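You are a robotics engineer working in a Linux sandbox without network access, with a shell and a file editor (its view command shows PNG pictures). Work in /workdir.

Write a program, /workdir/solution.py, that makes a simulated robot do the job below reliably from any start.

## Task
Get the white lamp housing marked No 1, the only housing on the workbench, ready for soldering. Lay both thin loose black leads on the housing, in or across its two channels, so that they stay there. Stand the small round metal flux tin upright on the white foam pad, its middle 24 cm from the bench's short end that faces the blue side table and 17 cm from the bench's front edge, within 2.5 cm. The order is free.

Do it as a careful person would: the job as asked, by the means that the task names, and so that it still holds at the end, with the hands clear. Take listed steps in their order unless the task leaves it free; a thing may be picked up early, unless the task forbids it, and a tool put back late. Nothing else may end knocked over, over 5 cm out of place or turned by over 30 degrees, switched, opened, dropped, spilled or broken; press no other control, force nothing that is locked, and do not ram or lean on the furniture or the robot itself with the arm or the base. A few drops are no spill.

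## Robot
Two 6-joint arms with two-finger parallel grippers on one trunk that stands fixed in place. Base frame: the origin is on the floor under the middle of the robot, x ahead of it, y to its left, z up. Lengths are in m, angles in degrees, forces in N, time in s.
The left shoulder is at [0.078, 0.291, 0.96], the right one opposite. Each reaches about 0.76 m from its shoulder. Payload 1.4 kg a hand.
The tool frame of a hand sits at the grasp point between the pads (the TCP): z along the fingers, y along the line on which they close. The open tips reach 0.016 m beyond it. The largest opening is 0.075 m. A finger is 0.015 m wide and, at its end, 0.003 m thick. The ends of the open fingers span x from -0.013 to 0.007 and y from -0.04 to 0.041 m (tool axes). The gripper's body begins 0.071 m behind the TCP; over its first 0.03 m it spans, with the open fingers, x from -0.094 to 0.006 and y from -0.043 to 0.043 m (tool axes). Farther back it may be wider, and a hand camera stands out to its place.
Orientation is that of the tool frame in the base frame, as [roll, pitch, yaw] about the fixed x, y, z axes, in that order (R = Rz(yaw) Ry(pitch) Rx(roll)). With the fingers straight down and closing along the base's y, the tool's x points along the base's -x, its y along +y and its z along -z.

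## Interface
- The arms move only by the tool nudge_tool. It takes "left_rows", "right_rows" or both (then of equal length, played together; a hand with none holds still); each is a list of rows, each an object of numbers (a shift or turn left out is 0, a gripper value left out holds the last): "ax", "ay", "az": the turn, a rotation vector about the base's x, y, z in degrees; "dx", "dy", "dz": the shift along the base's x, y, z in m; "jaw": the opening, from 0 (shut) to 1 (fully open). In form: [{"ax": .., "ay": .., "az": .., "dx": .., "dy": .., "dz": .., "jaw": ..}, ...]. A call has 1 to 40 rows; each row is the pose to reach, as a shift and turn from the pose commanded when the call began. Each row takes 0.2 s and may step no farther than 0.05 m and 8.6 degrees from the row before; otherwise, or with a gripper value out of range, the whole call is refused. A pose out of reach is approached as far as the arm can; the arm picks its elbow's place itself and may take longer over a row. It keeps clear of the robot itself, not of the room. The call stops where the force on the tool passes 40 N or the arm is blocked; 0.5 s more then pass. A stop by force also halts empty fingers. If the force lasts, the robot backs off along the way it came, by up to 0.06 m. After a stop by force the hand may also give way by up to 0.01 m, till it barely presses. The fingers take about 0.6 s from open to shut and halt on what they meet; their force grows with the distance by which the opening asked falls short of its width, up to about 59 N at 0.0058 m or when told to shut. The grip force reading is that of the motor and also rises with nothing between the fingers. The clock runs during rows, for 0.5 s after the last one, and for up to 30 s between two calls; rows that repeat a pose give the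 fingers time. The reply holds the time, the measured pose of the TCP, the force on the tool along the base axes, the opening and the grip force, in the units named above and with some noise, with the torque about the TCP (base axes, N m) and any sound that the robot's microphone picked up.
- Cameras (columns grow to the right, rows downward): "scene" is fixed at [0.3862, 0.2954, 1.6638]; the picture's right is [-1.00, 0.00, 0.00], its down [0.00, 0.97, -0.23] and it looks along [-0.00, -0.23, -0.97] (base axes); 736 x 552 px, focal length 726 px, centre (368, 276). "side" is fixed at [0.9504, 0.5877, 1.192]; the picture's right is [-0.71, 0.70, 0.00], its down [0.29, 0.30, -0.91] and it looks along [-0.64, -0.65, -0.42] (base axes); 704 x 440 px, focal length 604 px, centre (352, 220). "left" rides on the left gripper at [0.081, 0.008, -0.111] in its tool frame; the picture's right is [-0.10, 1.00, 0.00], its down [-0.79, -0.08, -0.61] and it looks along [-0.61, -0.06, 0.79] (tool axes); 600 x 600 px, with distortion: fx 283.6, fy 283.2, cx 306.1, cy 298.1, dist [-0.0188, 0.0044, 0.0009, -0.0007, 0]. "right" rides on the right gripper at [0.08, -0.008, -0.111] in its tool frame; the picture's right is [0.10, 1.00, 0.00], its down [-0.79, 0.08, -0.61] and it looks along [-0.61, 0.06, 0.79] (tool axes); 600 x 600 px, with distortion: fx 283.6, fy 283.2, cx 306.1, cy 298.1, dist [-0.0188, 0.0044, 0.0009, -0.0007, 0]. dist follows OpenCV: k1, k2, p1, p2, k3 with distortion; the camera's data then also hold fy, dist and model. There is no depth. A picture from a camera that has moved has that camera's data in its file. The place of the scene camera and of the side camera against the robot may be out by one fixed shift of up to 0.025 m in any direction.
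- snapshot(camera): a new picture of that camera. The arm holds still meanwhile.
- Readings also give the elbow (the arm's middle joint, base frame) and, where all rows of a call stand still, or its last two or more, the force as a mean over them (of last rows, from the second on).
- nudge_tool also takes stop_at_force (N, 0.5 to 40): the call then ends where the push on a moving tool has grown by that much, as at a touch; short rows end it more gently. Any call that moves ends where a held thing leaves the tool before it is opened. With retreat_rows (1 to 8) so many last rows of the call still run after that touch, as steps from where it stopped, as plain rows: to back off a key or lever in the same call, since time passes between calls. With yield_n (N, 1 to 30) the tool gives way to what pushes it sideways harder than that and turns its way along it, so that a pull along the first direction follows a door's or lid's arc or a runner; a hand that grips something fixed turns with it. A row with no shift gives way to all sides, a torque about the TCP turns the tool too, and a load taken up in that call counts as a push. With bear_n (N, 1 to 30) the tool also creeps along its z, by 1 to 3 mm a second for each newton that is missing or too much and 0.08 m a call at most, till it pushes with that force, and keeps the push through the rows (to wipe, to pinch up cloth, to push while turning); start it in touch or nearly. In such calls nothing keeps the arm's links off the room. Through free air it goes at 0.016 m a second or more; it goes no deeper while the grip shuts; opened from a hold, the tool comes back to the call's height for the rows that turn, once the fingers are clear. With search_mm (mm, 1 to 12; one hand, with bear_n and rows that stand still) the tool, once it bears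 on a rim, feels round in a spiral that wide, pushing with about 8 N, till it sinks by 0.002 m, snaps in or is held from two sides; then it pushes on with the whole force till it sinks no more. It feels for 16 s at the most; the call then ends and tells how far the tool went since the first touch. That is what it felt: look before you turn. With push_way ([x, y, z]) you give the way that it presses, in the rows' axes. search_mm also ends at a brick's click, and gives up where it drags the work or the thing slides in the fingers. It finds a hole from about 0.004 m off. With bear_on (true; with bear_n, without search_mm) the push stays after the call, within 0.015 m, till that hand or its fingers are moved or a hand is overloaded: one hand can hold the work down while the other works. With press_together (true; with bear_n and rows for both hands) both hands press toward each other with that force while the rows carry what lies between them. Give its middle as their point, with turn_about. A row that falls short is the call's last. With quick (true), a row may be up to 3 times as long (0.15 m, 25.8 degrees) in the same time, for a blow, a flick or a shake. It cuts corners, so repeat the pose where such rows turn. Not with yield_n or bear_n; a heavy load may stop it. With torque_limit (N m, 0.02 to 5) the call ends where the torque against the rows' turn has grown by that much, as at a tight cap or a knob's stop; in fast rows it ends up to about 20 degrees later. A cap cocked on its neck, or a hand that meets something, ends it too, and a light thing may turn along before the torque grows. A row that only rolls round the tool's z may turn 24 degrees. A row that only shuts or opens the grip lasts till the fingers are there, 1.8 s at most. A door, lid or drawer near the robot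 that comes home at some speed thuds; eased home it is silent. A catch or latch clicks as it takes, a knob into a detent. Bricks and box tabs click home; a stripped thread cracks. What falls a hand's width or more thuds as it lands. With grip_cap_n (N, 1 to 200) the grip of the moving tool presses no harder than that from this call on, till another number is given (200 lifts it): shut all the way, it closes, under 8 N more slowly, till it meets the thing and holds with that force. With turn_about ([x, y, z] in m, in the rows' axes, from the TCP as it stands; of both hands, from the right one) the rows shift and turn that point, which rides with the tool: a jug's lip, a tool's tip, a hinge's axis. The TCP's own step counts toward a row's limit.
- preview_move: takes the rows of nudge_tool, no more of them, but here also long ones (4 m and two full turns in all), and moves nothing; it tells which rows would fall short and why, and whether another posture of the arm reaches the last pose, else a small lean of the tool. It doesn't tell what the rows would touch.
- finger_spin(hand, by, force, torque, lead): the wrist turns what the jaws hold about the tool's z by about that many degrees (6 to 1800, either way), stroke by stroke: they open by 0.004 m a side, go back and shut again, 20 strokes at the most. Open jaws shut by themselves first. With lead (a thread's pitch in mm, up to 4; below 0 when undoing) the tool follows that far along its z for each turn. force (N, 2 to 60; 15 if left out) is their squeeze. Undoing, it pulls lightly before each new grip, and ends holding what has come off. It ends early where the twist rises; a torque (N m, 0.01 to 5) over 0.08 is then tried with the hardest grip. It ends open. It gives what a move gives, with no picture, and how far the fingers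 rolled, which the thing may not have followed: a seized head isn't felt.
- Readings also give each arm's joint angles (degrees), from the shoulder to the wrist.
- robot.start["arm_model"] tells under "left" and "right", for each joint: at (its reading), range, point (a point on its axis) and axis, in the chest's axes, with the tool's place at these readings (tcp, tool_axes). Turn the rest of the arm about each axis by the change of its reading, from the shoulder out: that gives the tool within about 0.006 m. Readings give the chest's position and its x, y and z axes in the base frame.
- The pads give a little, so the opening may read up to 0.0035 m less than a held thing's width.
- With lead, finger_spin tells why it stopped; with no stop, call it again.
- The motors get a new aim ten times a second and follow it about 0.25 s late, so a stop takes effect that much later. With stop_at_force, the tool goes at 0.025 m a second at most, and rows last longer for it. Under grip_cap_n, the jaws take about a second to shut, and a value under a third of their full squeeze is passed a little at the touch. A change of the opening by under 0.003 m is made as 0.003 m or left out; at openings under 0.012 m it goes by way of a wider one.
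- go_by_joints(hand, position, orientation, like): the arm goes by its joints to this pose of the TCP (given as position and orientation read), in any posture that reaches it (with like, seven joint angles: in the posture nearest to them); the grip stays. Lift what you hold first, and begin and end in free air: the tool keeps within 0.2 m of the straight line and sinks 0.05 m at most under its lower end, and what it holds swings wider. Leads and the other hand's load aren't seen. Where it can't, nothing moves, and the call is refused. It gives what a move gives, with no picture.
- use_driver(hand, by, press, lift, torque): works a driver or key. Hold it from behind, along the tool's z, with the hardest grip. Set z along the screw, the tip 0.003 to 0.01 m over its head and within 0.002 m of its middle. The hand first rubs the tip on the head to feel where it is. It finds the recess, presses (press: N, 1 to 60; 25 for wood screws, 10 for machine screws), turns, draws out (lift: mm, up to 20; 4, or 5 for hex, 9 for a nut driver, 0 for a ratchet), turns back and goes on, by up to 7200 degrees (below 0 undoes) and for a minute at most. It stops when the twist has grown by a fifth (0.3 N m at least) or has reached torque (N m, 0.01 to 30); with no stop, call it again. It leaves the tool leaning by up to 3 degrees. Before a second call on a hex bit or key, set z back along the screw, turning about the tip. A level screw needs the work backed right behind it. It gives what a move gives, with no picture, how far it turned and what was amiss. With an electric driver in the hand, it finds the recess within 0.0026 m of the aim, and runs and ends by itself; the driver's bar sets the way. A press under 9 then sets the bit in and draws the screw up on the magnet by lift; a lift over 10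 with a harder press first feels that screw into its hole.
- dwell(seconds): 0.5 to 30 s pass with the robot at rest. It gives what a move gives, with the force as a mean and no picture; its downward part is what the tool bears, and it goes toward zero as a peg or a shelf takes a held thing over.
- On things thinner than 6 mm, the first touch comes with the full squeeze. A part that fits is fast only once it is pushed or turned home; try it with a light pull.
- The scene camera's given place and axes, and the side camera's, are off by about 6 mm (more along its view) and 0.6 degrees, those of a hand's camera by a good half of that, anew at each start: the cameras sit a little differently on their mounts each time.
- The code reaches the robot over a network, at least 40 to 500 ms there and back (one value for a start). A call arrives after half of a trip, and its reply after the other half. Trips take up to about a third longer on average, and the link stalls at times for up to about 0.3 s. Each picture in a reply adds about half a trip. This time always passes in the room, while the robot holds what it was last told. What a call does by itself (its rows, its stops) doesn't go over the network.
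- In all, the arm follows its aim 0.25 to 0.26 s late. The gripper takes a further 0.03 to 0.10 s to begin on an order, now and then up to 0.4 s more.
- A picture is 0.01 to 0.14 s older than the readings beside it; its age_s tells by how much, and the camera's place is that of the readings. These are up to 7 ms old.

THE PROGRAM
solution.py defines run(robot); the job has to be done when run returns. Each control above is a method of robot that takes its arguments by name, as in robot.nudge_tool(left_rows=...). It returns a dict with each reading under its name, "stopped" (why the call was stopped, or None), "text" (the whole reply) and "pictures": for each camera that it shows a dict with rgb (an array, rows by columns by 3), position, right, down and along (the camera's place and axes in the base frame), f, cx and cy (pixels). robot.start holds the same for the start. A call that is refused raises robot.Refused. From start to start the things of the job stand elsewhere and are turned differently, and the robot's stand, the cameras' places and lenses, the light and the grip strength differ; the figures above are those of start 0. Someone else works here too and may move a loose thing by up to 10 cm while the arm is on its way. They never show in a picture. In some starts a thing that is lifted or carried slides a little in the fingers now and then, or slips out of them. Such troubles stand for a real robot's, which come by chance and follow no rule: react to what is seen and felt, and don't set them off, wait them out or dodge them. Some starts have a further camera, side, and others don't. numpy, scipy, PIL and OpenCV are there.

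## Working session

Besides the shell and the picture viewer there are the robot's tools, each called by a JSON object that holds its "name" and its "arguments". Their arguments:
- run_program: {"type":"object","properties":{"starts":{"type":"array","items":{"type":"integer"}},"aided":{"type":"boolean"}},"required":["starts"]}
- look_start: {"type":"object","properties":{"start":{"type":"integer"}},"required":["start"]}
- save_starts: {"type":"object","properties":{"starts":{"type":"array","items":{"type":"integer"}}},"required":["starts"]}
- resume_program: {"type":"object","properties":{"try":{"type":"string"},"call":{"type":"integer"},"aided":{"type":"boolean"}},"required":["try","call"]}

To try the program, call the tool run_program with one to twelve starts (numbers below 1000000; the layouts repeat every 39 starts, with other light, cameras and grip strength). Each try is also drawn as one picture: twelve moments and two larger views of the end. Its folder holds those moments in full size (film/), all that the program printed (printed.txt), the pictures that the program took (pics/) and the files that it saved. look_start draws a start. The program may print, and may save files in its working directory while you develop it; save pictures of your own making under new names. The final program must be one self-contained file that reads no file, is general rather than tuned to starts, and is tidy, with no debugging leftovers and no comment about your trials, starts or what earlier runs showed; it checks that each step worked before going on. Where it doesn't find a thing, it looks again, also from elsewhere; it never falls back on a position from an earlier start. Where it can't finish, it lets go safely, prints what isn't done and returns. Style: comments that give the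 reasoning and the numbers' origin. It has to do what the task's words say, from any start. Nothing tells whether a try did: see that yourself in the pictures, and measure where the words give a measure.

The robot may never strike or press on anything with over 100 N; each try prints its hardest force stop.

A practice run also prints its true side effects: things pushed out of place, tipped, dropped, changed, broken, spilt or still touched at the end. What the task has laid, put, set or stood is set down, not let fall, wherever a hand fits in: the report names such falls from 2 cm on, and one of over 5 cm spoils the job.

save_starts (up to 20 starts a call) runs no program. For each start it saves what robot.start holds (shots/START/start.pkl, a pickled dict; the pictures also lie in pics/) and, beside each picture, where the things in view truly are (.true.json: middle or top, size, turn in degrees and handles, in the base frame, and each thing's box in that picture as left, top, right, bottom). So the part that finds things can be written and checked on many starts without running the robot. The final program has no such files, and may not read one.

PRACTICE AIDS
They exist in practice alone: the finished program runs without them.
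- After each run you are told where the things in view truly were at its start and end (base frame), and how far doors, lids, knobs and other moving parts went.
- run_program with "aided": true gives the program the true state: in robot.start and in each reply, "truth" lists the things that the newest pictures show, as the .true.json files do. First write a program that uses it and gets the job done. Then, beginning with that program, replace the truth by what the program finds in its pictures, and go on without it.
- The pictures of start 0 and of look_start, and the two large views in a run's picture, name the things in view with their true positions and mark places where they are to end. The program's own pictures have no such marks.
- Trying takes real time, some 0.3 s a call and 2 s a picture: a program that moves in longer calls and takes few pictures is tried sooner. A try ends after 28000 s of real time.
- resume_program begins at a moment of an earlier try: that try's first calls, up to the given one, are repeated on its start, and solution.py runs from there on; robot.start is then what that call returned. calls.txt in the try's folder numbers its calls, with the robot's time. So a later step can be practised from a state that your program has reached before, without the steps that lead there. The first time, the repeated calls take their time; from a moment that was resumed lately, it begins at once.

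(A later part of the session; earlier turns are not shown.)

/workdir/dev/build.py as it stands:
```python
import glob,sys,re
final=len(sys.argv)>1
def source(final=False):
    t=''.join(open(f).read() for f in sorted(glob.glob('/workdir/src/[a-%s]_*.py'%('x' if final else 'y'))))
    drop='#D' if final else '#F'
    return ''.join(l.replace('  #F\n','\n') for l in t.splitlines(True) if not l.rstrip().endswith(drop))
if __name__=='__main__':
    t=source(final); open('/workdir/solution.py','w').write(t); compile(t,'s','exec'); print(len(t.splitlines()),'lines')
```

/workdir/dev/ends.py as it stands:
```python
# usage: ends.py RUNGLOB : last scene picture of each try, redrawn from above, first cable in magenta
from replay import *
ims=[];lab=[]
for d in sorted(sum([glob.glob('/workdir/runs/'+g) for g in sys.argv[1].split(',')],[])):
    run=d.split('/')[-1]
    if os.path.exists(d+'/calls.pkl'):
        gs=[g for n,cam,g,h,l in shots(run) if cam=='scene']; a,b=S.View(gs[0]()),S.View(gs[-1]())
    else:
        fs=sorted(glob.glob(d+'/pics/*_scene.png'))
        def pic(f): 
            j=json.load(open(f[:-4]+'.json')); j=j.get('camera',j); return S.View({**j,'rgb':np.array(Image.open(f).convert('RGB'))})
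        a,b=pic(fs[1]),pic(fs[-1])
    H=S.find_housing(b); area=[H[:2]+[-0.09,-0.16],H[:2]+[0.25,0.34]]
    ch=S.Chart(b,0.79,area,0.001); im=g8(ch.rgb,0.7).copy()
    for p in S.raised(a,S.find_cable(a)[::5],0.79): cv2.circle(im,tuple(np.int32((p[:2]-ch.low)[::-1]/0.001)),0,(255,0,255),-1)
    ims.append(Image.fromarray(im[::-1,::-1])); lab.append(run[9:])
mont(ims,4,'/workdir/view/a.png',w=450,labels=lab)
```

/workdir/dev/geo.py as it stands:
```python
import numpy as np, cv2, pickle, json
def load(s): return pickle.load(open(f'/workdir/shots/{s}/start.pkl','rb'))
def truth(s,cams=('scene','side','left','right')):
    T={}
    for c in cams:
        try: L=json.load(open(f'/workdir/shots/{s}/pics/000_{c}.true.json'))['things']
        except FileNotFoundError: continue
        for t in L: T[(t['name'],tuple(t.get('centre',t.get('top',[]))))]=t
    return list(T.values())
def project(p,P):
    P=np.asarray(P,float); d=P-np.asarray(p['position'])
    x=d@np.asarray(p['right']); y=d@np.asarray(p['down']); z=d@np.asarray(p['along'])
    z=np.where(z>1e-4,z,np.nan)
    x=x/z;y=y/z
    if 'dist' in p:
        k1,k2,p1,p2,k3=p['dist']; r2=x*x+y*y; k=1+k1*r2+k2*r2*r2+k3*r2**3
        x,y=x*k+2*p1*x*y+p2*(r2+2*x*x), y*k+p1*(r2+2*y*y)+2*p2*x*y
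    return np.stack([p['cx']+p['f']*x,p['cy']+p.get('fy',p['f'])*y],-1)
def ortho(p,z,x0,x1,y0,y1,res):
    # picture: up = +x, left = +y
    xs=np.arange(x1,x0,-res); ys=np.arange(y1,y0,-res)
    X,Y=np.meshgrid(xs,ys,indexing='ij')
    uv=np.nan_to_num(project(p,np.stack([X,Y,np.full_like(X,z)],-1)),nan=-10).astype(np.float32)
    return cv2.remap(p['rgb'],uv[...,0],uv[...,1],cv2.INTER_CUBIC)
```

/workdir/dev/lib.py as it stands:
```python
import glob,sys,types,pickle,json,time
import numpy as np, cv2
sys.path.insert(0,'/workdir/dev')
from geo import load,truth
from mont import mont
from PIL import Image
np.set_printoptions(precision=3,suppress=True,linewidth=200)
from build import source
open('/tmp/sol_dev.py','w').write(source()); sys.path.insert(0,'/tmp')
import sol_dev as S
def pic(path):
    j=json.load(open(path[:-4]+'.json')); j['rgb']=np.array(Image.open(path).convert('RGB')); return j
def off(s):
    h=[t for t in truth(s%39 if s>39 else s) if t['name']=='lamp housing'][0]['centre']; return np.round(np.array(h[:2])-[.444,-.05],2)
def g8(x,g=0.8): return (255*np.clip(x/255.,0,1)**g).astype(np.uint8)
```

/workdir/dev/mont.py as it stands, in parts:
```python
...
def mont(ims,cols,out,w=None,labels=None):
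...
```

{"name": "run_program", "arguments": {"starts": [372,373,374,375,376,377,378,379,380,381,382,383], "aided": false}}

```text
start 372: the program ran to its end; ended at 144 s after 82 calls; force stops 0; side effects: none; picture: runs/037_start372/film.png
truly, at the start (base frame, m): connector lead middle [0.586, 0.087, 0.767], turned -155.0 degrees; lamp housing middle [0.444, -0.05, 0.786], turned -88.0 degrees; connector lead middle [0.509, 0.164, 0.764], turned -180.0 degrees; flux tin middle [0.582, -0.109, 0.783], turned -70.0 degrees; white foam pad top [0.56, 0.21, 0.762], turned -90.0 degrees; soldering iron plug middle [0.459, 0.2, 0.665], turned -90.0 degrees; led strip middle [0.443, -0.23, 0.761], turned -90.0 degrees; led strip middle [0.478, -0.222, 0.762], turned -91.0 degrees; led strip middle [0.492, -0.196, 0.761], turned 87.0 degrees; led strip middle [0.452, -0.26, 0.763], turned 94.0 degrees; led strip middle [0.487, -0.217, 0.766], turned -90.0 degrees; led strip middle [0.461, -0.261, 0.764], turned -88.0 degrees; led strip middle [0.478, -0.248, 0.766], turned -90.0 degrees; led strip middle [0.503, -0.222, 0.763], turned 89.0 degrees; led strip middle [0.516, -0.219, 0.761], turned -90.0 degrees; led strip middle [0.518, -0.231, 0.765], turned 106.0 degrees
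truly, at the end (base frame, m): connector lead middle [0.441, -0.057, 0.815], turned -141.0 degrees; lamp housing middle [0.444, -0.05, 0.786], turned -88.0 degrees; connector lead middle [0.441, -0.02, 0.81], turned -171.0 degrees; flux tin middle [0.564, 0.161, 0.773], turned -76.0 degrees; white foam pad top [0.56, 0.21, 0.762], turned -90.0 degrees; board offcut middle [0.449, -0.451, 0.761], turned 173.0 degrees; board offcut middle [0.472, -0.469, 0.761], turned -96.0 degrees; board offcut middle [0.481, -0.487, 0.761], turned -124.0 degrees; board offcut middle [0.473, -0.373, 0.761], turned -176.0 degrees; wire stripper handle middle [0.497, -0.389, 0.765], turned to -0.0 degrees (shut 38.0, open 0.0); insulation scrap middle [0.459, -0.338, 0.761], turned -107.0 degrees; insulation scrap middle [0.474, -0.353, 0.761], turned -92.0 degrees; insulation scrap middle [0.482, -0.362, 0.761], turned -83.0 degrees; led strip panel middle [0.536, -0.586, 0.761], turned -95.0 degrees; insulation scrap middle [0.478, -0.346, 0.761], turned -70.0 degrees; tip thermometer middle [0.505, -0.745, 0.775], turned -90.0 degrees
truly, parts that move: wire stripper handle turns from 38 (shut) to 0 (open) degrees: -0 at the start, -0 to -0 on the way, -0 at the end; housing carton front flap turns from 0 (shut) to 130 (open) degrees: -0 at the start, -0 to -0 on the way, -0 at the end
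Done: both leads lie on the housing and the tin stands at its place.

start 373: the program ran to its end; ended at 191 s after 101 calls; force stops 0; side effects: none; picture: runs/037_start373/film.png
truly, at the start (base frame, m): connector lead middle [0.58, 0.117, 0.767], turned 42.0 degrees; lamp housing middle [0.494, -0.05, 0.786], turned -88.0 degrees; connector lead middle [0.546, 0.265, 0.764], turned -49.0 degrees; flux tin middle [0.632, -0.109, 0.783], turned -70.0 degrees; white foam pad top [0.61, 0.21, 0.762], turned -90.0 degrees; led strip middle [0.493, -0.23, 0.761], turned -90.0 degrees; led strip middle [0.542, -0.196, 0.761], turned 87.0 degrees; led strip middle [0.528, -0.222, 0.762], turned -91.0 degrees; led strip middle [0.537, -0.217, 0.766], turned -90.0 degrees; led strip middle [0.502, -0.26, 0.763], turned 94.0 degrees; led strip middle [0.511, -0.261, 0.764], turned -88.0 degrees; led strip middle [0.528, -0.248, 0.766], turned -90.0 degrees; led strip middle [0.553, -0.222, 0.763], turned 89.0 degrees; led strip middle [0.566, -0.219, 0.761], turned -90.0 degrees; led strip middle [0.568, -0.231, 0.765], turned 106.0 degrees; led strip middle [0.576, -0.216, 0.763], turned -92.0 degrees
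truly, at the end (base frame, m): connector lead middle [0.488, -0.07, 0.809], turned 18.0 degrees; lamp housing middle [0.494, -0.052, 0.786], turned -88.0 degrees; connector lead middle [0.498, -0.044, 0.81], turned -4.0 degrees; flux tin middle [0.611, 0.162, 0.773], turned -77.0 degrees; white foam pad top [0.61, 0.21, 0.762], turned -90.0 degrees; board offcut middle [0.499, -0.451, 0.761], turned 173.0 degrees; board offcut middle [0.522, -0.469, 0.761], turned -96.0 degrees; board offcut middle [0.531, -0.487, 0.761], turned -124.0 degrees; board offcut middle [0.523, -0.373, 0.761], turned -176.0 degrees; wire stripper handle middle [0.547, -0.389, 0.765], turned to -0.0 degrees (shut 38.0, open 0.0); led strip panel middle [0.586, -0.586, 0.761], turned -95.0 degrees
truly, parts that move: wire stripper handle turns from 38 (shut) to 0 (open) degrees: -0 at the start, -0 to -0 on the way, -0 at the end
Done: both leads lie on the housing and the tin stands at its place.

start 374: the program ran to its end; ended at 191 s after 101 calls; force stops 0; side effects: none; picture: runs/037_start374/film.png
truly, at the start (base frame, m): connector lead middle [0.535, 0.031, 0.766], turned 8.0 degrees; lamp housing middle [0.494, -0.1, 0.786], turned -88.0 degrees; connector lead middle [0.63, 0.162, 0.764], turned -120.0 degrees; flux tin middle [0.632, -0.159, 0.783], turned -70.0 degrees; white foam pad top [0.61, 0.16, 0.762], turned -90.0 degrees; led strip middle [0.493, -0.28, 0.761], turned -90.0 degrees; led strip middle [0.528, -0.272, 0.762], turned -91.0 degrees; led strip middle [0.542, -0.246, 0.761], turned 87.0 degrees; led strip middle [0.537, -0.267, 0.766], turned -90.0 degrees; led strip middle [0.502, -0.31, 0.763], turned 94.0 degrees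; led strip middle [0.511, -0.311, 0.764], turned -88.0 degrees; led strip middle [0.528, -0.298, 0.766], turned -90.0 degrees; led strip middle [0.552, -0.272, 0.763], turned 89.0 degrees; led strip middle [0.566, -0.269, 0.761], turned -90.0 degrees; led strip middle [0.568, -0.281, 0.765], turned 106.0 degrees; led strip middle [0.576, -0.266, 0.763], turned -92.0 degrees
truly, at the end (base frame, m): connector lead middle [0.49, -0.079, 0.81], turned 24.0 degrees; lamp housing middle [0.495, -0.101, 0.786], turned -88.0 degrees; connector lead middle [0.503, -0.112, 0.811], turned -174.0 degrees; flux tin middle [0.612, 0.111, 0.773], turned -61.0 degrees; white foam pad top [0.61, 0.16, 0.762], turned -90.0 degrees; board offcut middle [0.499, -0.501, 0.761], turned 173.0 degrees; board offcut middle [0.522, -0.519, 0.761], turned -96.0 degrees; board offcut middle [0.531, -0.537, 0.761], turned -124.0 degrees; board offcut middle [0.523, -0.423, 0.761], turned -176.0 degrees; wire stripper handle middle [0.547, -0.439, 0.765], turned to -0.0 degrees (shut 38.0, open 0.0)
truly, parts that move: wire stripper handle turns from 38 (shut) to 0 (open) degrees: -0 at the start, -0 to -0 on the way, -0 at the end; soldering iron switch turns from -11 (shut) to 11 (open) degrees: 11 at the start, 11 to 11 on the way, 11 at the end; housing carton front flap turns from 0 (shut) to 130 (open) degrees: -0 at the start, -0 to -0 on the way, -0 at the end
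Done: both leads lie on the housing and the tin stands at its place.

start 375: the program ran to its end; ended at 203 s after 102 calls; force stops 0; side effects: none; picture: runs/037_start375/film.png
truly, at the start (base frame, m): connector lead middle [0.535, 0.122, 0.766], turned 24.0 degrees; lamp housing middle [0.494, 0.0, 0.786], turned -88.0 degrees; connector lead middle [0.662, 0.22, 0.765], turned -53.0 degrees; flux tin middle [0.632, -0.059, 0.783], turned -70.0 degrees; white foam pad top [0.61, 0.26, 0.762], turned -90.0 degrees; led strip middle [0.493, -0.18, 0.761], turned -90.0 degrees; led strip middle [0.502, -0.21, 0.763], turned 94.0 degrees; led strip middle [0.511, -0.211, 0.764], turned -88.0 degrees; led strip middle [0.528, -0.172, 0.762], turned -91.0 degrees; led strip middle [0.537, -0.167, 0.766], turned -90.0 degrees; led strip middle [0.528, -0.198, 0.766], turned -90.0 degrees; led strip middle [0.542, -0.146, 0.761], turned 87.0 degrees; led strip middle [0.553, -0.171, 0.763], turned 89.0 degrees; led strip middle [0.566, -0.169, 0.761], turned -90.0 degrees; led strip middle [0.568, -0.181, 0.765], turned 106.0 degrees; led strip middle [0.576, -0.166, 0.763], turned -92.0 degrees
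truly, at the end (base frame, m): connector lead middle [0.494, -0.026, 0.81], turned 36.0 degrees; lamp housing middle [0.494, -0.004, 0.786], turned -88.0 degrees; connector lead middle [0.506, 0.003, 0.812], turned -3.0 degrees; flux tin middle [0.614, 0.219, 0.773], turned -78.0 degrees; white foam pad top [0.61, 0.26, 0.762], turned -90.0 degrees; board offcut middle [0.499, -0.401, 0.761], turned 173.0 degrees; board offcut middle [0.522, -0.419, 0.761], turned -96.0 degrees; board offcut middle [0.531, -0.437, 0.761], turned -124.0 degrees; led strip panel middle [0.586, -0.536, 0.761], turned -95.0 degrees; tip thermometer middle [0.555, -0.695, 0.775], turned -90.0 degrees; board offcut middle [0.523, -0.323, 0.761], turned -176.0 degrees
truly, parts that move: housing carton front flap turns from 0 (shut) to 130 (open) degrees: -0 at the start, -0 to -0 on the way, -0 at the end
Done: both leads lie on the housing and the tin stands at its place.

start 376: the program ran to its end; ended at 204 s after 110 calls; force stops 0; side effects: none; picture: runs/037_start376/film.png
truly, at the start (base frame, m): connector lead middle [0.508, 0.171, 0.767], turned 25.0 degrees; lamp housing middle [0.394, 0.0, 0.786], turned -88.0 degrees; connector lead middle [0.472, 0.231, 0.764], turned 151.0 degrees; flux tin middle [0.532, -0.059, 0.783], turned -70.0 degrees; white foam pad top [0.51, 0.26, 0.762], turned -90.0 degrees; led strip middle [0.393, -0.18, 0.761], turned -90.0 degrees; led strip middle [0.442, -0.146, 0.761], turned 87.0 degrees; led strip middle [0.428, -0.172, 0.762], turned -91.0 degrees; led strip middle [0.437, -0.167, 0.766], turned -90.0 degrees; led strip middle [0.402, -0.21, 0.763], turned 94.0 degrees; led strip middle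 [0.428, -0.198, 0.766], turned -90.0 degrees; led strip middle [0.411, -0.211, 0.764], turned -88.0 degrees; led strip middle [0.453, -0.172, 0.763], turned 89.0 degrees; led strip middle [0.466, -0.169, 0.761], turned -90.0 degrees; led strip middle [0.476, -0.166, 0.763], turned -92.0 degrees; led strip middle [0.468, -0.181, 0.765], turned 106.0 degrees
truly, at the end (base frame, m): connector lead middle [0.385, 0.023, 0.809], turned 41.0 degrees; lamp housing middle [0.394, 0.0, 0.786], turned -88.0 degrees; connector lead middle [0.39, -0.01, 0.81], turned -170.0 degrees; flux tin middle [0.52, 0.214, 0.773], turned -92.0 degrees; white foam pad top [0.51, 0.26, 0.762], turned -90.0 degrees; board offcut middle [0.399, -0.401, 0.761], turned 173.0 degrees; board offcut middle [0.431, -0.437, 0.761], turned -124.0 degrees; board offcut middle [0.422, -0.419, 0.761], turned -96.0 degrees; insulation scrap middle [0.401, -0.373, 0.761], turned -144.0 degrees; led strip panel middle [0.486, -0.536, 0.761], turned -95.0 degrees; tip thermometer middle [0.455, -0.695, 0.775], turned -90.0 degrees; insulation scrap middle [0.442, -0.388, 0.761], turned -122.0 degrees; insulation scrap middle [0.395, -0.33, 0.761], turned -178.0 degrees; insulation scrap middle [0.416, -0.317, 0.761], turned -170.0 degrees; board offcut middle [0.423, -0.323, 0.761], turned -176.0 degrees; wire stripper handle middle [0.447, -0.339, 0.765], turned to -0.0 degrees (shut 38.0, open 0.0)
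truly, parts that move: wire stripper handle turns from 38 (shut) to 0 (open) degrees: -0 at the start, -0 to -0 on the way, -0 at the end; housing carton front flap turns from 0 (shut) to 130 (open) degrees: -0 at the start, -0 to -0 on the way, -0 at the end
Done: both leads lie on the housing and the tin stands at its place.

start 377: the program ran to its end; ended at 237 s after 127 calls; force stops 0; side effects: none; picture: runs/037_start377/film.png
truly, at the start (base frame, m): connector lead middle [0.598, 0.121, 0.767], turned -74.0 degrees; lamp housing middle [0.444, -0.05, 0.786], turned -88.0 degrees; connector lead middle [0.543, 0.265, 0.764], turned 143.0 degrees; flux tin middle [0.582, -0.109, 0.783], turned -70.0 degrees; white foam pad top [0.56, 0.21, 0.762], turned -90.0 degrees; soldering iron plug middle [0.459, 0.2, 0.665], turned -90.0 degrees; led strip middle [0.443, -0.23, 0.761], turned -90.0 degrees; soldering iron switch middle [0.459, 0.1, 0.669], turned to 11.0 degrees (shut -11.0, open 11.0); led strip middle [0.492, -0.196, 0.761], turned 87.0 degrees; led strip middle [0.478, -0.222, 0.762], turned -91.0 degrees; led strip middle [0.487, -0.217, 0.766], turned -90.0 degrees; led strip middle [0.452, -0.26, 0.763], turned 94.0 degrees; led strip middle [0.461, -0.261, 0.764], turned -88.0 degrees; led strip middle [0.478, -0.248, 0.766], turned -90.0 degrees; led strip middle [0.503, -0.222, 0.763], turned 89.0 degrees; led strip middle [0.516, -0.219, 0.761], turned -90.0 degrees
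truly, at the end (base frame, m): connector lead middle [0.432, -0.063, 0.809], turned 28.0 degrees; lamp housing middle [0.444, -0.05, 0.786], turned -88.0 degrees; connector lead middle [0.44, -0.018, 0.81], turned -171.0 degrees; flux tin middle [0.564, 0.171, 0.773], turned -80.0 degrees; white foam pad top [0.56, 0.21, 0.762], turned -90.0 degrees; board offcut middle [0.449, -0.451, 0.761], turned 173.0 degrees; board offcut middle [0.472, -0.469, 0.761], turned -96.0 degrees; board offcut middle [0.481, -0.487, 0.761], turned -124.0 degrees; board offcut middle [0.473, -0.373, 0.761], turned -176.0 degrees; wire stripper handle middle [0.497, -0.389, 0.765], turned to -0.0 degrees (shut 38.0, open 0.0); insulation scrap middle [0.459, -0.338, 0.761], turned -107.0 degrees; insulation scrap middle [0.474, -0.353, 0.761], turned -92.0 degrees; led strip panel middle [0.536, -0.586, 0.761], turned -95.0 degrees; insulation scrap middle [0.478, -0.346, 0.761], turned -70.0 degrees; tip thermometer middle [0.505, -0.745, 0.775], turned -90.0 degrees; led strip middle [0.452, -0.26, 0.763], turned 94.0 degrees
truly, parts that move: soldering iron switch turns from -11 (shut) to 11 (open) degrees: 11 at the start, 11 to 11 on the way, 11 at the end; wire stripper handle turns from 38 (shut) to 0 (open) degrees: -0 at the start, -0 to -0 on the way, -0 at the end; housing carton front flap turns from 0 (shut) to 130 (open) degrees: -0 at the start, -0 to -0 on the way, -0 at the end
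Setback: it isn't clear where the lead is held
Done: both leads lie on the housing and the tin stands at its place.

start 378: the program ran to its end; ended at 148 s after 78 calls; force stops 0; side effects: none; picture: runs/037_start378/film.png
truly, at the start (base frame, m): connector lead middle [0.498, 0.187, 0.767], turned -150.0 degrees; lamp housing middle [0.444, -0.05, 0.786], turned -88.0 degrees; connector lead middle [0.531, 0.094, 0.764], turned -161.0 degrees; flux tin middle [0.582, -0.109, 0.783], turned -70.0 degrees; white foam pad top [0.56, 0.21, 0.762], turned -90.0 degrees; led strip middle [0.443, -0.23, 0.761], turned -90.0 degrees; led strip middle [0.478, -0.222, 0.762], turned -91.0 degrees; led strip middle [0.492, -0.196, 0.761], turned 87.0 degrees; led strip middle [0.487, -0.217, 0.766], turned -90.0 degrees; led strip middle [0.452, -0.26, 0.763], turned 94.0 degrees; led strip middle [0.461, -0.261, 0.764], turned -88.0 degrees; led strip middle [0.478, -0.248, 0.766], turned -90.0 degrees; led strip middle [0.503, -0.222, 0.763], turned 89.0 degrees; led strip middle [0.516, -0.219, 0.761], turned -90.0 degrees; led strip middle [0.518, -0.231, 0.765], turned 106.0 degrees; led strip middle [0.526, -0.216, 0.763], turned -92.0 degrees
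truly, at the end (base frame, m): connector lead middle [0.441, -0.05, 0.815], turned -145.0 degrees; lamp housing middle [0.444, -0.05, 0.786], turned -88.0 degrees; connector lead middle [0.438, -0.02, 0.81], turned -171.0 degrees; flux tin middle [0.567, 0.162, 0.773], turned -69.0 degrees; white foam pad top [0.56, 0.21, 0.762], turned -90.0 degrees; board offcut middle [0.449, -0.451, 0.761], turned 173.0 degrees; board offcut middle [0.472, -0.469, 0.761], turned -96.0 degrees; board offcut middle [0.481, -0.487, 0.761], turned -124.0 degrees; board offcut middle [0.473, -0.373, 0.761], turned -176.0 degrees; wire stripper handle middle [0.497, -0.389, 0.765], turned to -0.0 degrees (shut 38.0, open 0.0); insulation scrap middle [0.478, -0.346, 0.761], turned -70.0 degrees; led strip panel middle [0.536, -0.586, 0.761], turned -95.0 degrees; insulation scrap middle [0.505, -0.358, 0.761], turned -58.0 degrees; insulation scrap middle [0.508, -0.354, 0.761], turned -39.0 degrees; tip thermometer middle [0.505, -0.745, 0.775], turned -90.0 degrees; led strip middle [0.452, -0.26, 0.763], turned 94.0 degrees
truly, parts that move: wire stripper handle turns from 38 (shut) to 0 (open) degrees: -0 at the start, -0 to -0 on the way, -0 at the end; housing carton front flap turns from 0 (shut) to 130 (open) degrees: -0 at the start, -0 to -0 on the way, -0 at the end
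Done: both leads lie on the housing and the tin stands at its place.

start 379: the program ran to its end; ended at 143 s after 81 calls; force stops 0; side effects: none; picture: runs/037_start379/film.png
truly, at the start (base frame, m): connector lead middle [0.504, 0.106, 0.767], turned 156.0 degrees; lamp housing middle [0.444, -0.05, 0.786], turned -88.0 degrees; connector lead middle [0.635, 0.182, 0.766], turned -130.0 degrees; flux tin middle [0.582, -0.109, 0.783], turned -70.0 degrees; white foam pad top [0.56, 0.21, 0.762], turned -90.0 degrees; led strip middle [0.443, -0.23, 0.761], turned -90.0 degrees; led strip middle [0.478, -0.222, 0.762], turned -91.0 degrees; led strip middle [0.487, -0.217, 0.766], turned -90.0 degrees; led strip middle [0.492, -0.196, 0.761], turned 87.0 degrees; led strip middle [0.452, -0.26, 0.763], turned 94.0 degrees; led strip middle [0.461, -0.261, 0.764], turned -88.0 degrees; led strip middle [0.478, -0.248, 0.766], turned -90.0 degrees; led strip middle [0.503, -0.222, 0.763], turned 89.0 degrees; led strip middle [0.516, -0.219, 0.761], turned -90.0 degrees; led strip middle [0.518, -0.231, 0.765], turned 106.0 degrees; led strip middle [0.526, -0.216, 0.763], turned -92.0 degrees
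truly, at the end (base frame, m): connector lead middle [0.44, -0.017, 0.815], turned -148.0 degrees; lamp housing middle [0.444, -0.051, 0.786], turned -88.0 degrees; connector lead middle [0.44, -0.056, 0.81], turned -171.0 degrees; flux tin middle [0.569, 0.162, 0.773], turned -77.0 degrees; white foam pad top [0.56, 0.21, 0.762], turned -90.0 degrees; board offcut middle [0.449, -0.451, 0.761], turned 173.0 degrees; board offcut middle [0.472, -0.469, 0.761], turned -96.0 degrees; board offcut middle [0.481, -0.487, 0.761], turned -124.0 degrees; board offcut middle [0.473, -0.373, 0.761], turned -176.0 degrees; wire stripper handle middle [0.497, -0.389, 0.765], turned to -0.0 degrees (shut 38.0, open 0.0); insulation scrap middle [0.459, -0.338, 0.761], turned -107.0 degrees; led strip panel middle [0.536, -0.586, 0.761], turned -95.0 degrees; insulation scrap middle [0.478, -0.346, 0.761], turned -70.0 degrees; insulation scrap middle [0.508, -0.354, 0.761], turned -39.0 degrees; tip thermometer middle [0.505, -0.745, 0.775], turned -90.0 degrees; led strip middle [0.452, -0.26, 0.763], turned 94.0 degrees
truly, parts that move: wire stripper handle turns from 38 (shut) to 0 (open) degrees: -0 at the start, -0 to -0 on the way, -0 at the end; housing carton front flap turns from 0 (shut) to 130 (open) degrees: -0 at the start, -0 to -0 on the way, -0 at the end
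Done: both leads lie on the housing and the tin stands at its place.

start 380: the program ran to its end; ended at 139 s after 80 calls; force stops 0; side effects: none; picture: runs/037_start380/film.png
truly, at the start (base frame, m): connector lead middle [0.513, 0.117, 0.767], turned -168.0 degrees; lamp housing middle [0.444, 0.0, 0.786], turned -88.0 degrees; connector lead middle [0.505, 0.179, 0.764], turned -163.0 degrees; flux tin middle [0.582, -0.059, 0.783], turned -70.0 degrees; white foam pad top [0.56, 0.26, 0.762], turned -90.0 degrees; led strip middle [0.443, -0.18, 0.761], turned -90.0 degrees; led strip middle [0.452, -0.21, 0.763], turned 94.0 degrees; led strip middle [0.478, -0.172, 0.762], turned -91.0 degrees; led strip middle [0.487, -0.167, 0.766], turned -90.0 degrees; led strip middle [0.461, -0.211, 0.764], turned -88.0 degrees; led strip middle [0.492, -0.146, 0.761], turned 87.0 degrees; led strip middle [0.478, -0.198, 0.766], turned -90.0 degrees; led strip middle [0.503, -0.172, 0.763], turned 89.0 degrees; led strip middle [0.516, -0.169, 0.761], turned -90.0 degrees; led strip middle [0.518, -0.181, 0.765], turned 106.0 degrees; led strip middle [0.526, -0.166, 0.763], turned -92.0 degrees
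truly, at the end (base frame, m): connector lead middle [0.441, 0.01, 0.815], turned -141.0 degrees; lamp housing middle [0.444, -0.001, 0.786], turned -88.0 degrees; connector lead middle [0.436, 0.031, 0.81], turned -175.0 degrees; flux tin middle [0.564, 0.204, 0.773], turned -78.0 degrees; white foam pad top [0.56, 0.26, 0.762], turned -90.0 degrees; board offcut middle [0.449, -0.401, 0.761], turned 173.0 degrees; board offcut middle [0.472, -0.419, 0.761], turned -96.0 degrees; board offcut middle [0.481, -0.437, 0.761], turned -124.0 degrees; tip thermometer middle [0.505, -0.695, 0.775], turned -90.0 degrees; insulation scrap middle [0.492, -0.388, 0.761], turned -122.0 degrees; led strip panel middle [0.536, -0.536, 0.761], turned -95.0 degrees; insulation scrap middle [0.466, -0.317, 0.761], turned -170.0 degrees; board offcut middle [0.473, -0.323, 0.761], turned -176.0 degrees; wire stripper handle middle [0.497, -0.339, 0.765], turned to -0.0 degrees (shut 38.0, open 0.0); insulation scrap middle [0.482, -0.312, 0.761], turned -83.0 degrees; insulation scrap middle [0.459, -0.288, 0.761], turned -107.0 degrees
truly, parts that move: wire stripper handle turns from 38 (shut) to 0 (open) degrees: -0 at the start, -0 to -0 on the way, -0 at the end; housing carton front flap turns from 0 (shut) to 130 (open) degrees: -0 at the start, -0 to -0 on the way, -0 at the end
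Done: both leads lie on the housing and the tin stands at its place.

start 381: the program ran to its end; ended at 151 s after 80 calls; force stops 0; side effects: none; picture: runs/037_start381/film.png
truly, at the start (base frame, m): connector lead middle [0.571, 0.077, 0.767], turned -154.0 degrees; lamp housing middle [0.444, -0.05, 0.786], turned -88.0 degrees; connector lead middle [0.518, 0.175, 0.764], turned 146.0 degrees; flux tin middle [0.582, -0.109, 0.783], turned -70.0 degrees; white foam pad top [0.56, 0.21, 0.762], turned -90.0 degrees; led strip middle [0.443, -0.23, 0.761], turned -90.0 degrees; led strip middle [0.478, -0.222, 0.762], turned -91.0 degrees; led strip middle [0.487, -0.217, 0.766], turned -90.0 degrees; led strip middle [0.492, -0.196, 0.761], turned 87.0 degrees; led strip middle [0.452, -0.26, 0.763], turned 94.0 degrees; led strip middle [0.461, -0.261, 0.764], turned -88.0 degrees; led strip middle [0.478, -0.248, 0.766], turned -90.0 degrees; led strip middle [0.503, -0.222, 0.763], turned 89.0 degrees; led strip middle [0.516, -0.219, 0.761], turned -90.0 degrees; led strip middle [0.518, -0.231, 0.765], turned 106.0 degrees; led strip middle [0.526, -0.216, 0.763], turned -92.0 degrees
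truly, at the end (base frame, m): connector lead middle [0.434, -0.069, 0.812], turned -152.0 degrees; lamp housing middle [0.444, -0.05, 0.786], turned -88.0 degrees; connector lead middle [0.436, -0.019, 0.81], turned -168.0 degrees; flux tin middle [0.567, 0.156, 0.773], turned -71.0 degrees; white foam pad top [0.56, 0.21, 0.762], turned -90.0 degrees; board offcut middle [0.449, -0.451, 0.761], turned 173.0 degrees; board offcut middle [0.472, -0.469, 0.761], turned -96.0 degrees; board offcut middle [0.481, -0.487, 0.761], turned -124.0 degrees; board offcut middle [0.473, -0.373, 0.761], turned -176.0 degrees; insulation scrap middle [0.459, -0.338, 0.761], turned -107.0 degrees; wire stripper handle middle [0.497, -0.389, 0.765], turned to -0.0 degrees (shut 38.0, open 0.0); led strip panel middle [0.536, -0.586, 0.761], turned -95.0 degrees; insulation scrap middle [0.505, -0.358, 0.761], turned -58.0 degrees; insulation scrap middle [0.508, -0.354, 0.761], turned -39.0 degrees; tip thermometer middle [0.505, -0.745, 0.775], turned -90.0 degrees; led strip middle [0.452, -0.26, 0.763], turned 94.0 degrees
truly, parts that move: wire stripper handle turns from 38 (shut) to 0 (open) degrees: -0 at the start, -0 to -0 on the way, -0 at the end; housing carton front flap turns from 0 (shut) to 130 (open) degrees: -0 at the start, -0 to -0 on the way, -0 at the end
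Done: both leads lie on the housing and the tin stands at its place.

start 382: the program ran to its end; ended at 155 s after 80 calls; force stops 0; side effects: none; picture: runs/037_start382/film.png
truly, at the start (base frame, m): connector lead middle [0.52, 0.125, 0.767], turned 13.0 degrees; lamp housing middle [0.444, 0.0, 0.786], turned -88.0 degrees; connector lead middle [0.487, 0.277, 0.764], turned 81.0 degrees; flux tin middle [0.582, -0.059, 0.783], turned -70.0 degrees; white foam pad top [0.56, 0.26, 0.762], turned -90.0 degrees; led strip middle [0.443, -0.18, 0.761], turned -90.0 degrees; led strip middle [0.478, -0.172, 0.762], turned -91.0 degrees; led strip middle [0.492, -0.146, 0.761], turned 87.0 degrees; led strip middle [0.487, -0.167, 0.766], turned -90.0 degrees; led strip middle [0.452, -0.21, 0.763], turned 94.0 degrees; led strip middle [0.461, -0.211, 0.764], turned -88.0 degrees; led strip middle [0.478, -0.198, 0.766], turned -90.0 degrees; led strip middle [0.503, -0.172, 0.763], turned 89.0 degrees; led strip middle [0.516, -0.169, 0.761], turned -90.0 degrees; led strip middle [0.518, -0.181, 0.765], turned 106.0 degrees; led strip middle [0.526, -0.166, 0.763], turned -92.0 degrees
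truly, at the end (base frame, m): connector lead middle [0.44, -0.014, 0.81], turned 34.0 degrees; lamp housing middle [0.444, 0.0, 0.786], turned -88.0 degrees; connector lead middle [0.438, 0.033, 0.81], turned -168.0 degrees; flux tin middle [0.567, 0.205, 0.773], turned -79.0 degrees; white foam pad top [0.56, 0.26, 0.762], turned -90.0 degrees; board offcut middle [0.449, -0.401, 0.761], turned 173.0 degrees; board offcut middle [0.472, -0.419, 0.761], turned -96.0 degrees; board offcut middle [0.481, -0.437, 0.761], turned -124.0 degrees; tip thermometer middle [0.505, -0.695, 0.775], turned -90.0 degrees; insulation scrap middle [0.445, -0.33, 0.761], turned -178.0 degrees; insulation scrap middle [0.492, -0.388, 0.761], turned -122.0 degrees; led strip panel middle [0.536, -0.536, 0.761], turned -95.0 degrees; insulation scrap middle [0.466, -0.317, 0.761], turned -170.0 degrees; board offcut middle [0.473, -0.323, 0.761], turned -176.0 degrees; wire stripper handle middle [0.497, -0.339, 0.765], turned to -0.0 degrees (shut 38.0, open 0.0)
truly, parts that move: wire stripper handle turns from 38 (shut) to 0 (open) degrees: -0 at the start, -0 to -0 on the way, -0 at the end; housing carton front flap turns from 0 (shut) to 130 (open) degrees: -0 at the start, -0 to -0 on the way, -0 at the end
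Done: both leads lie on the housing and the tin stands at its place.

start 383: the program ran to its end; ended at 187 s after 103 calls; force stops 0; side effects: none; picture: runs/037_start383/film.png
truly, at the start (base frame, m): connector lead middle [0.495, 0.078, 0.767], turned -1.0 degrees; lamp housing middle [0.444, -0.05, 0.786], turned -88.0 degrees; connector lead middle [0.564, 0.216, 0.764], turned 17.0 degrees; flux tin middle [0.582, -0.109, 0.783], turned -70.0 degrees; white foam pad top [0.56, 0.21, 0.762], turned -90.0 degrees; led strip middle [0.443, -0.23, 0.761], turned -90.0 degrees; led strip middle [0.492, -0.196, 0.761], turned 87.0 degrees; led strip middle [0.478, -0.222, 0.762], turned -91.0 degrees; led strip middle [0.487, -0.217, 0.766], turned -90.0 degrees; led strip middle [0.452, -0.26, 0.763], turned 94.0 degrees; led strip middle [0.461, -0.261, 0.764], turned -88.0 degrees; led strip middle [0.478, -0.248, 0.766], turned -90.0 degrees; led strip middle [0.503, -0.222, 0.763], turned 89.0 degrees; led strip middle [0.516, -0.219, 0.761], turned -90.0 degrees; led strip middle [0.518, -0.231, 0.765], turned 106.0 degrees; led strip middle [0.526, -0.216, 0.763], turned -92.0 degrees
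truly, at the end (base frame, m): connector lead middle [0.439, -0.068, 0.81], turned 30.0 degrees; lamp housing middle [0.444, -0.05, 0.786], turned -88.0 degrees; connector lead middle [0.445, -0.043, 0.809], turned -5.0 degrees; flux tin middle [0.563, 0.168, 0.773], turned -85.0 degrees; white foam pad top [0.56, 0.21, 0.762], turned -90.0 degrees; board offcut middle [0.449, -0.451, 0.761], turned 173.0 degrees; board offcut middle [0.472, -0.469, 0.761], turned -96.0 degrees; board offcut middle [0.481, -0.487, 0.761], turned -124.0 degrees; board offcut middle [0.473, -0.373, 0.761], turned -176.0 degrees; wire stripper handle middle [0.497, -0.389, 0.765], turned to -0.0 degrees (shut 38.0, open 0.0); insulation scrap middle [0.459, -0.338, 0.761], turned -107.0 degrees; led strip panel middle [0.536, -0.586, 0.761], turned -95.0 degrees; insulation scrap middle [0.478, -0.346, 0.761], turned -70.0 degrees; tip thermometer middle [0.505, -0.745, 0.775], turned -90.0 degrees; led strip middle [0.452, -0.26, 0.763], turned 94.0 degrees; led strip middle [0.461, -0.261, 0.764], turned -88.0 degrees
truly, parts that move: wire stripper handle turns from 38 (shut) to 0 (open) degrees: -0 at the start, -0 to -0 on the way, -0 at the end; housing carton front flap turns from 0 (shut) to 130 (open) degrees: -0 at the start, -0 to -0 on the way, -0 at the end
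Done: both leads lie on the housing and the tin stands at its place.
```

```bash
cd /workdir/dev; python3 ends.py '037_*'; python3 - <<'E'
import numpy as np
d={372:(.56,.21,.564,.161),373:(.61,.21,.611,.162),374:(.61,.16,.612,.111),375:(.61,.26,.614,.219),376:(.51,.26,.52,.214),377:(.56,.21,.564,.171),378:(.56,.21,.567,.162),379:(.56,.21,.569,.162),380:(.56,.26,.564,.204),381:(.56,.21,.567,.156),382:(.56,.26,.567,.205),383:(.56,.21,.563,.168)}
print({k:round(1000*np.hypot(v[2]-v[0]-.004,v[3]-v[1]+.044)) for k,v in d.items()})
E
cd ..; grep -h Setback runs/03[67]_*/printed.txt | sort | uniq -c; md5sum solution.py runs/037_start383/solution.py runs/036_start360/solution.py; grep -niE 'start [0-9]|trial|earlier run|debug|todo' solution.py; sed -n 1,12p runs/036_start360/calls.txt | cut -c1-160; cat > dev/_t.py <<'E'
from lib import *
fs=sorted(glob.glob('/workdir/runs/036_start360/pics/*.png'))[4:20]
ims=[Image.open(f).convert('RGB') for f in fs]
mont(ims,4,'/workdir/view/b.png',w=400,labels=[f.split('/')[-1] for f in fs])
E
cd dev; python3 _t.py
```

```text
{372: 5, 373: 5, 374: 5, 375: 3, 376: 6, 377: 5, 378: 5, 379: 6, 380: 12, 381: 10, 382: 11, 383: 2}
      3 Setback: it isn't clear where the lead is held
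      1 Setback: the fingers didn't close on a lead
      1 Setback: the thing slipped from the fingers
d831797d2a0c6ed1a042d0b53a011821  solution.py
d831797d2a0c6ed1a042d0b53a011821  runs/037_start383/solution.py
d831797d2a0c6ed1a042d0b53a011821  runs/036_start360/solution.py
137:        trial = a + 0.6 * (b - c) + 0.3 * 0.8 ** k * spread * rng.normal(size=a.shape)
138:        best, values = np.vstack([best, trial]), np.r_[values, score(trial)]
1 3.4 s nudge_tool
2 7.4 s nudge_tool
3 7.5 s snapshot
4 7.8 s snapshot
5 8.2 s snapshot
6 14.9 s nudge_tool
7 15.1 s snapshot
8 21.2 s nudge_tool
9 21.3 s snapshot
10 22.3 s snapshot
11 32.9 s nudge_tool
12 33.0 s snapshot
```

View /workdir/view/a.png

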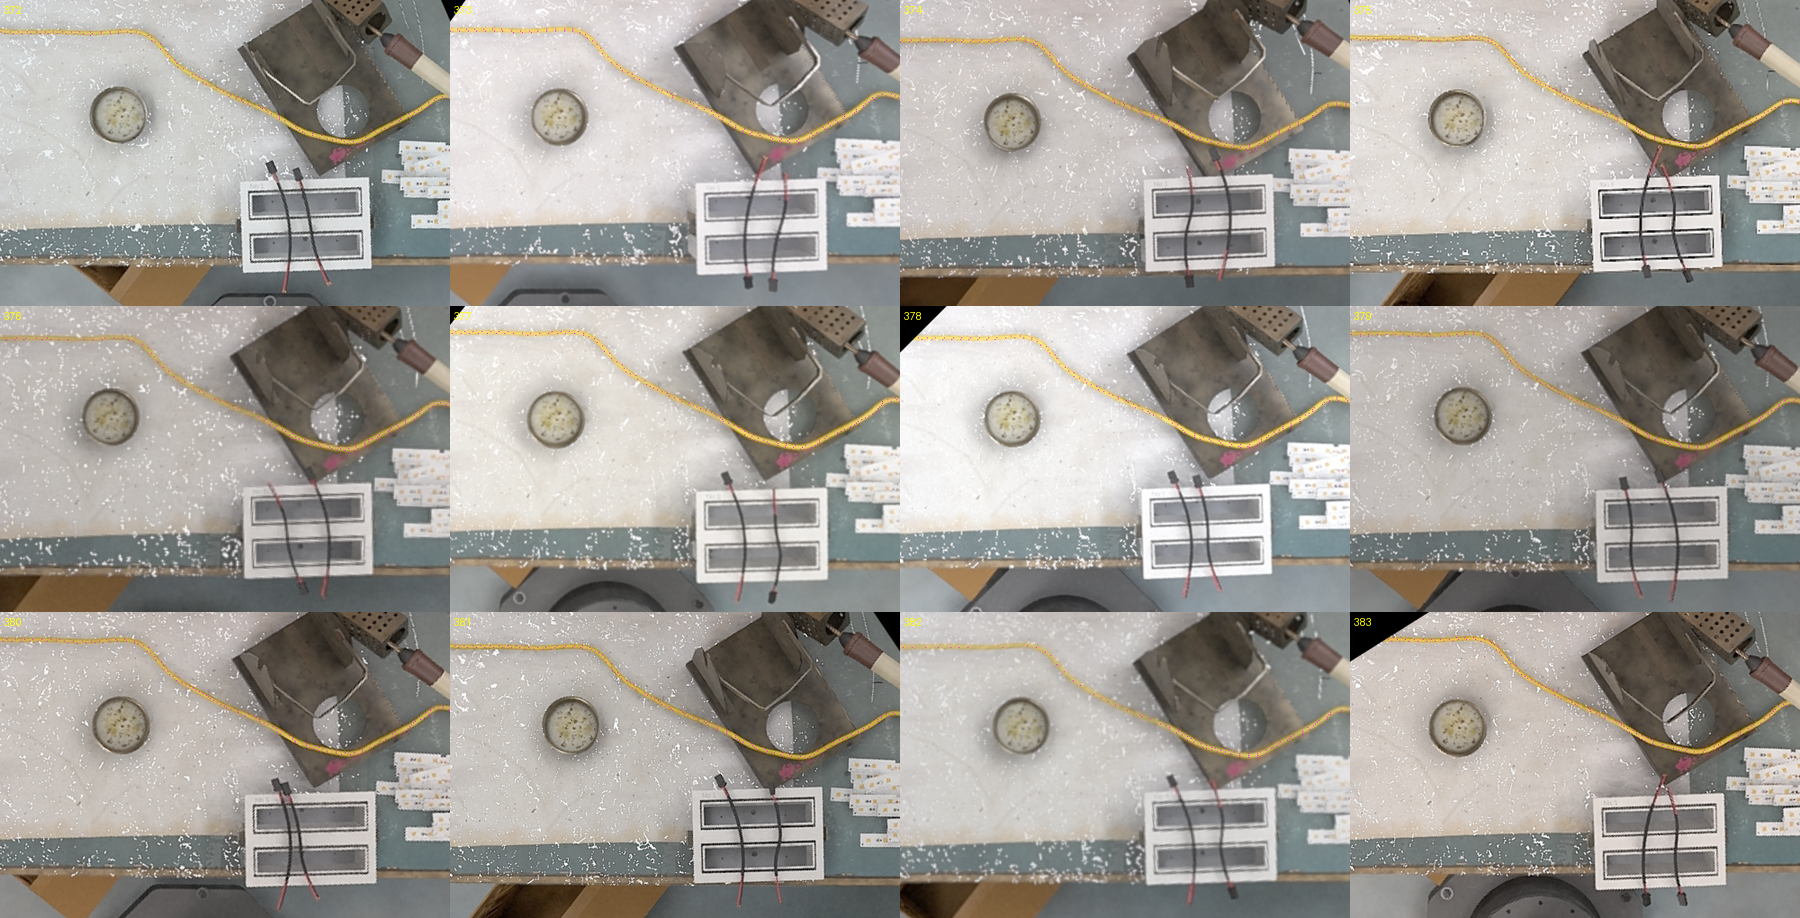

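View /workdir/view/b.png

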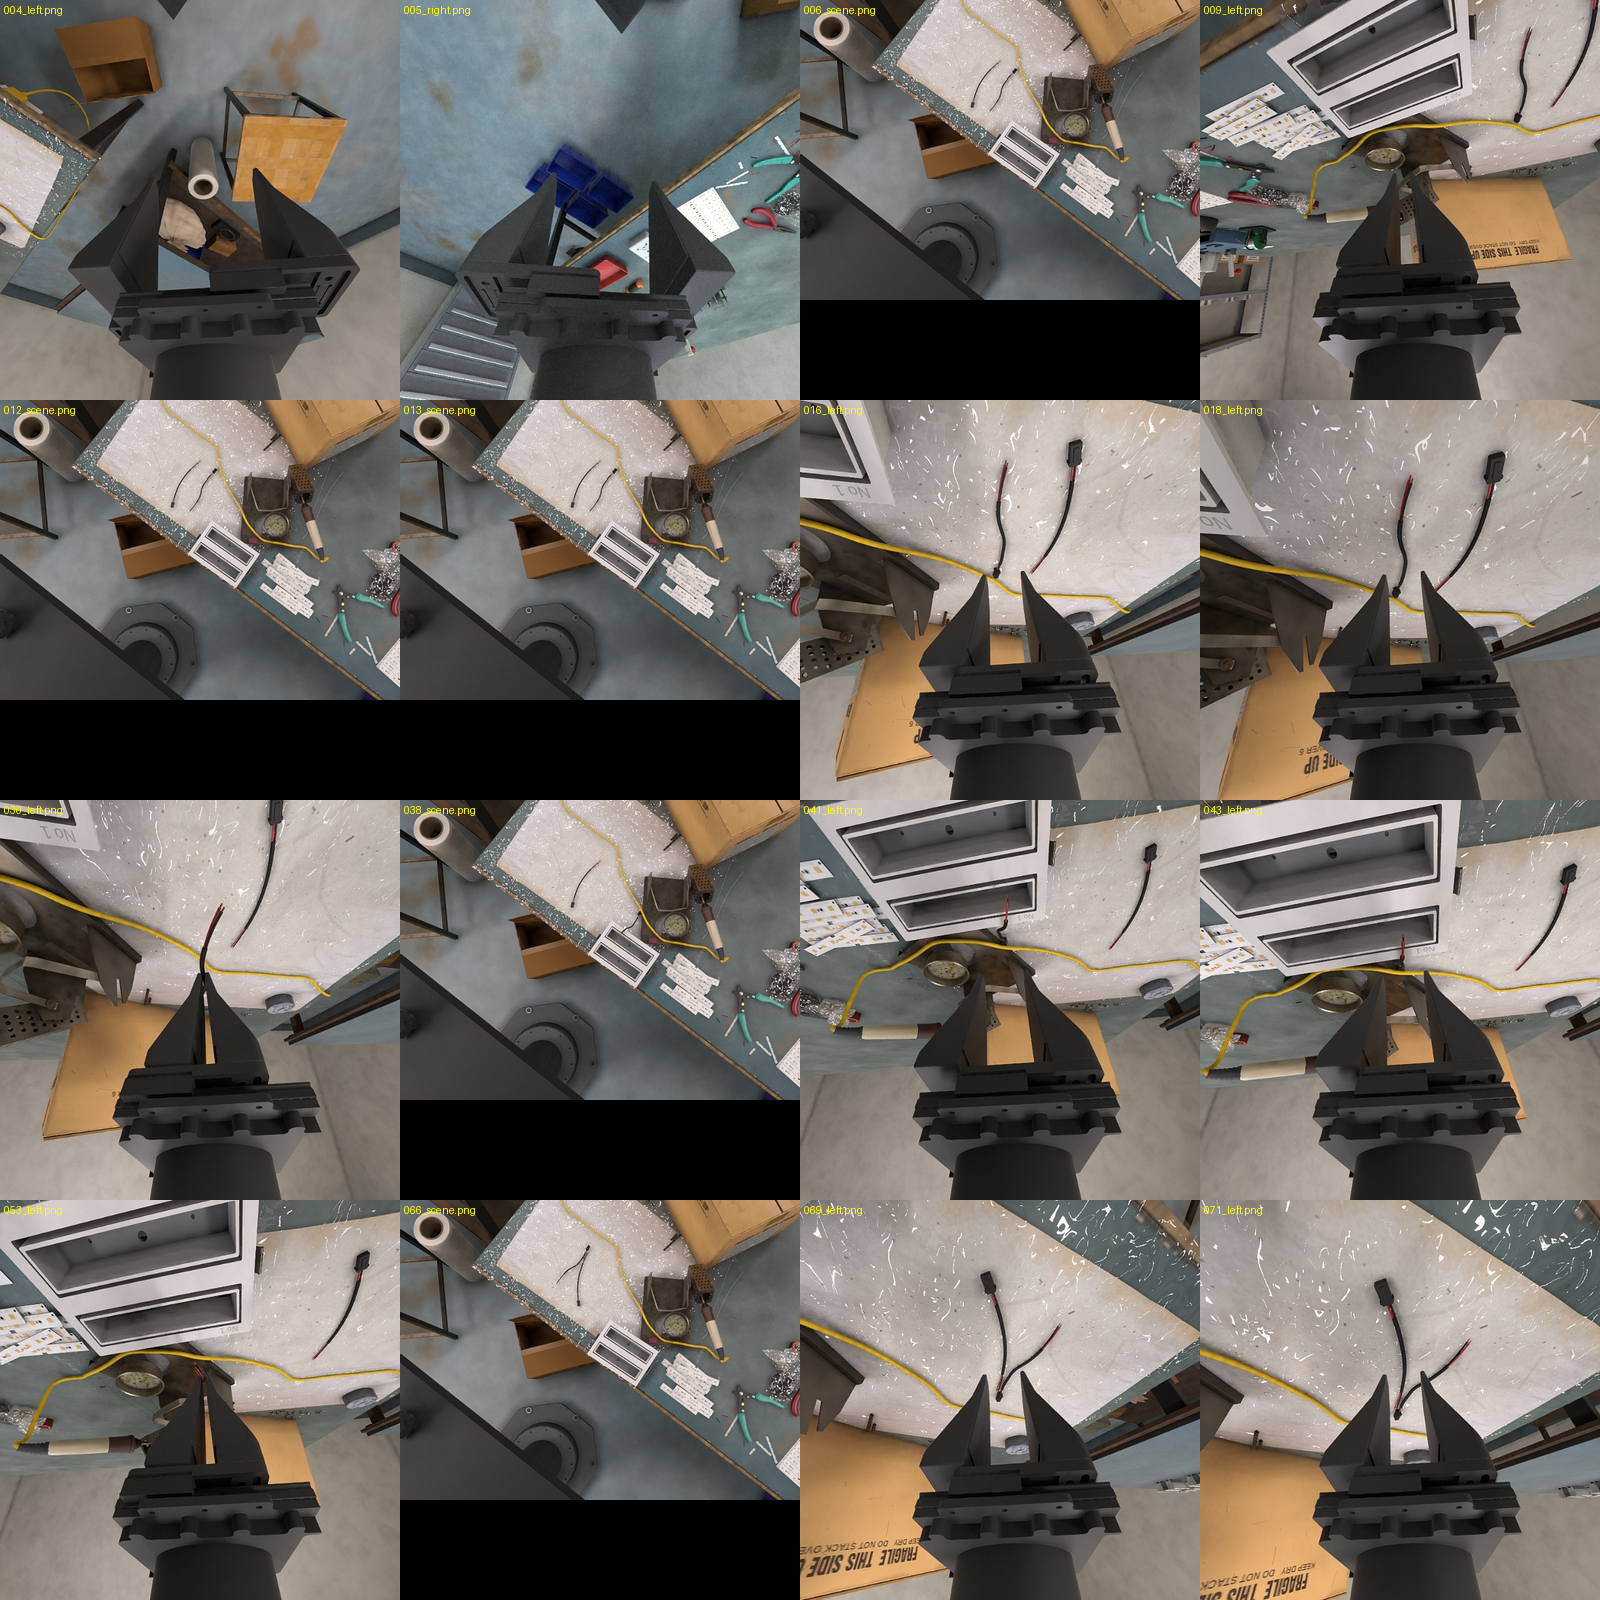

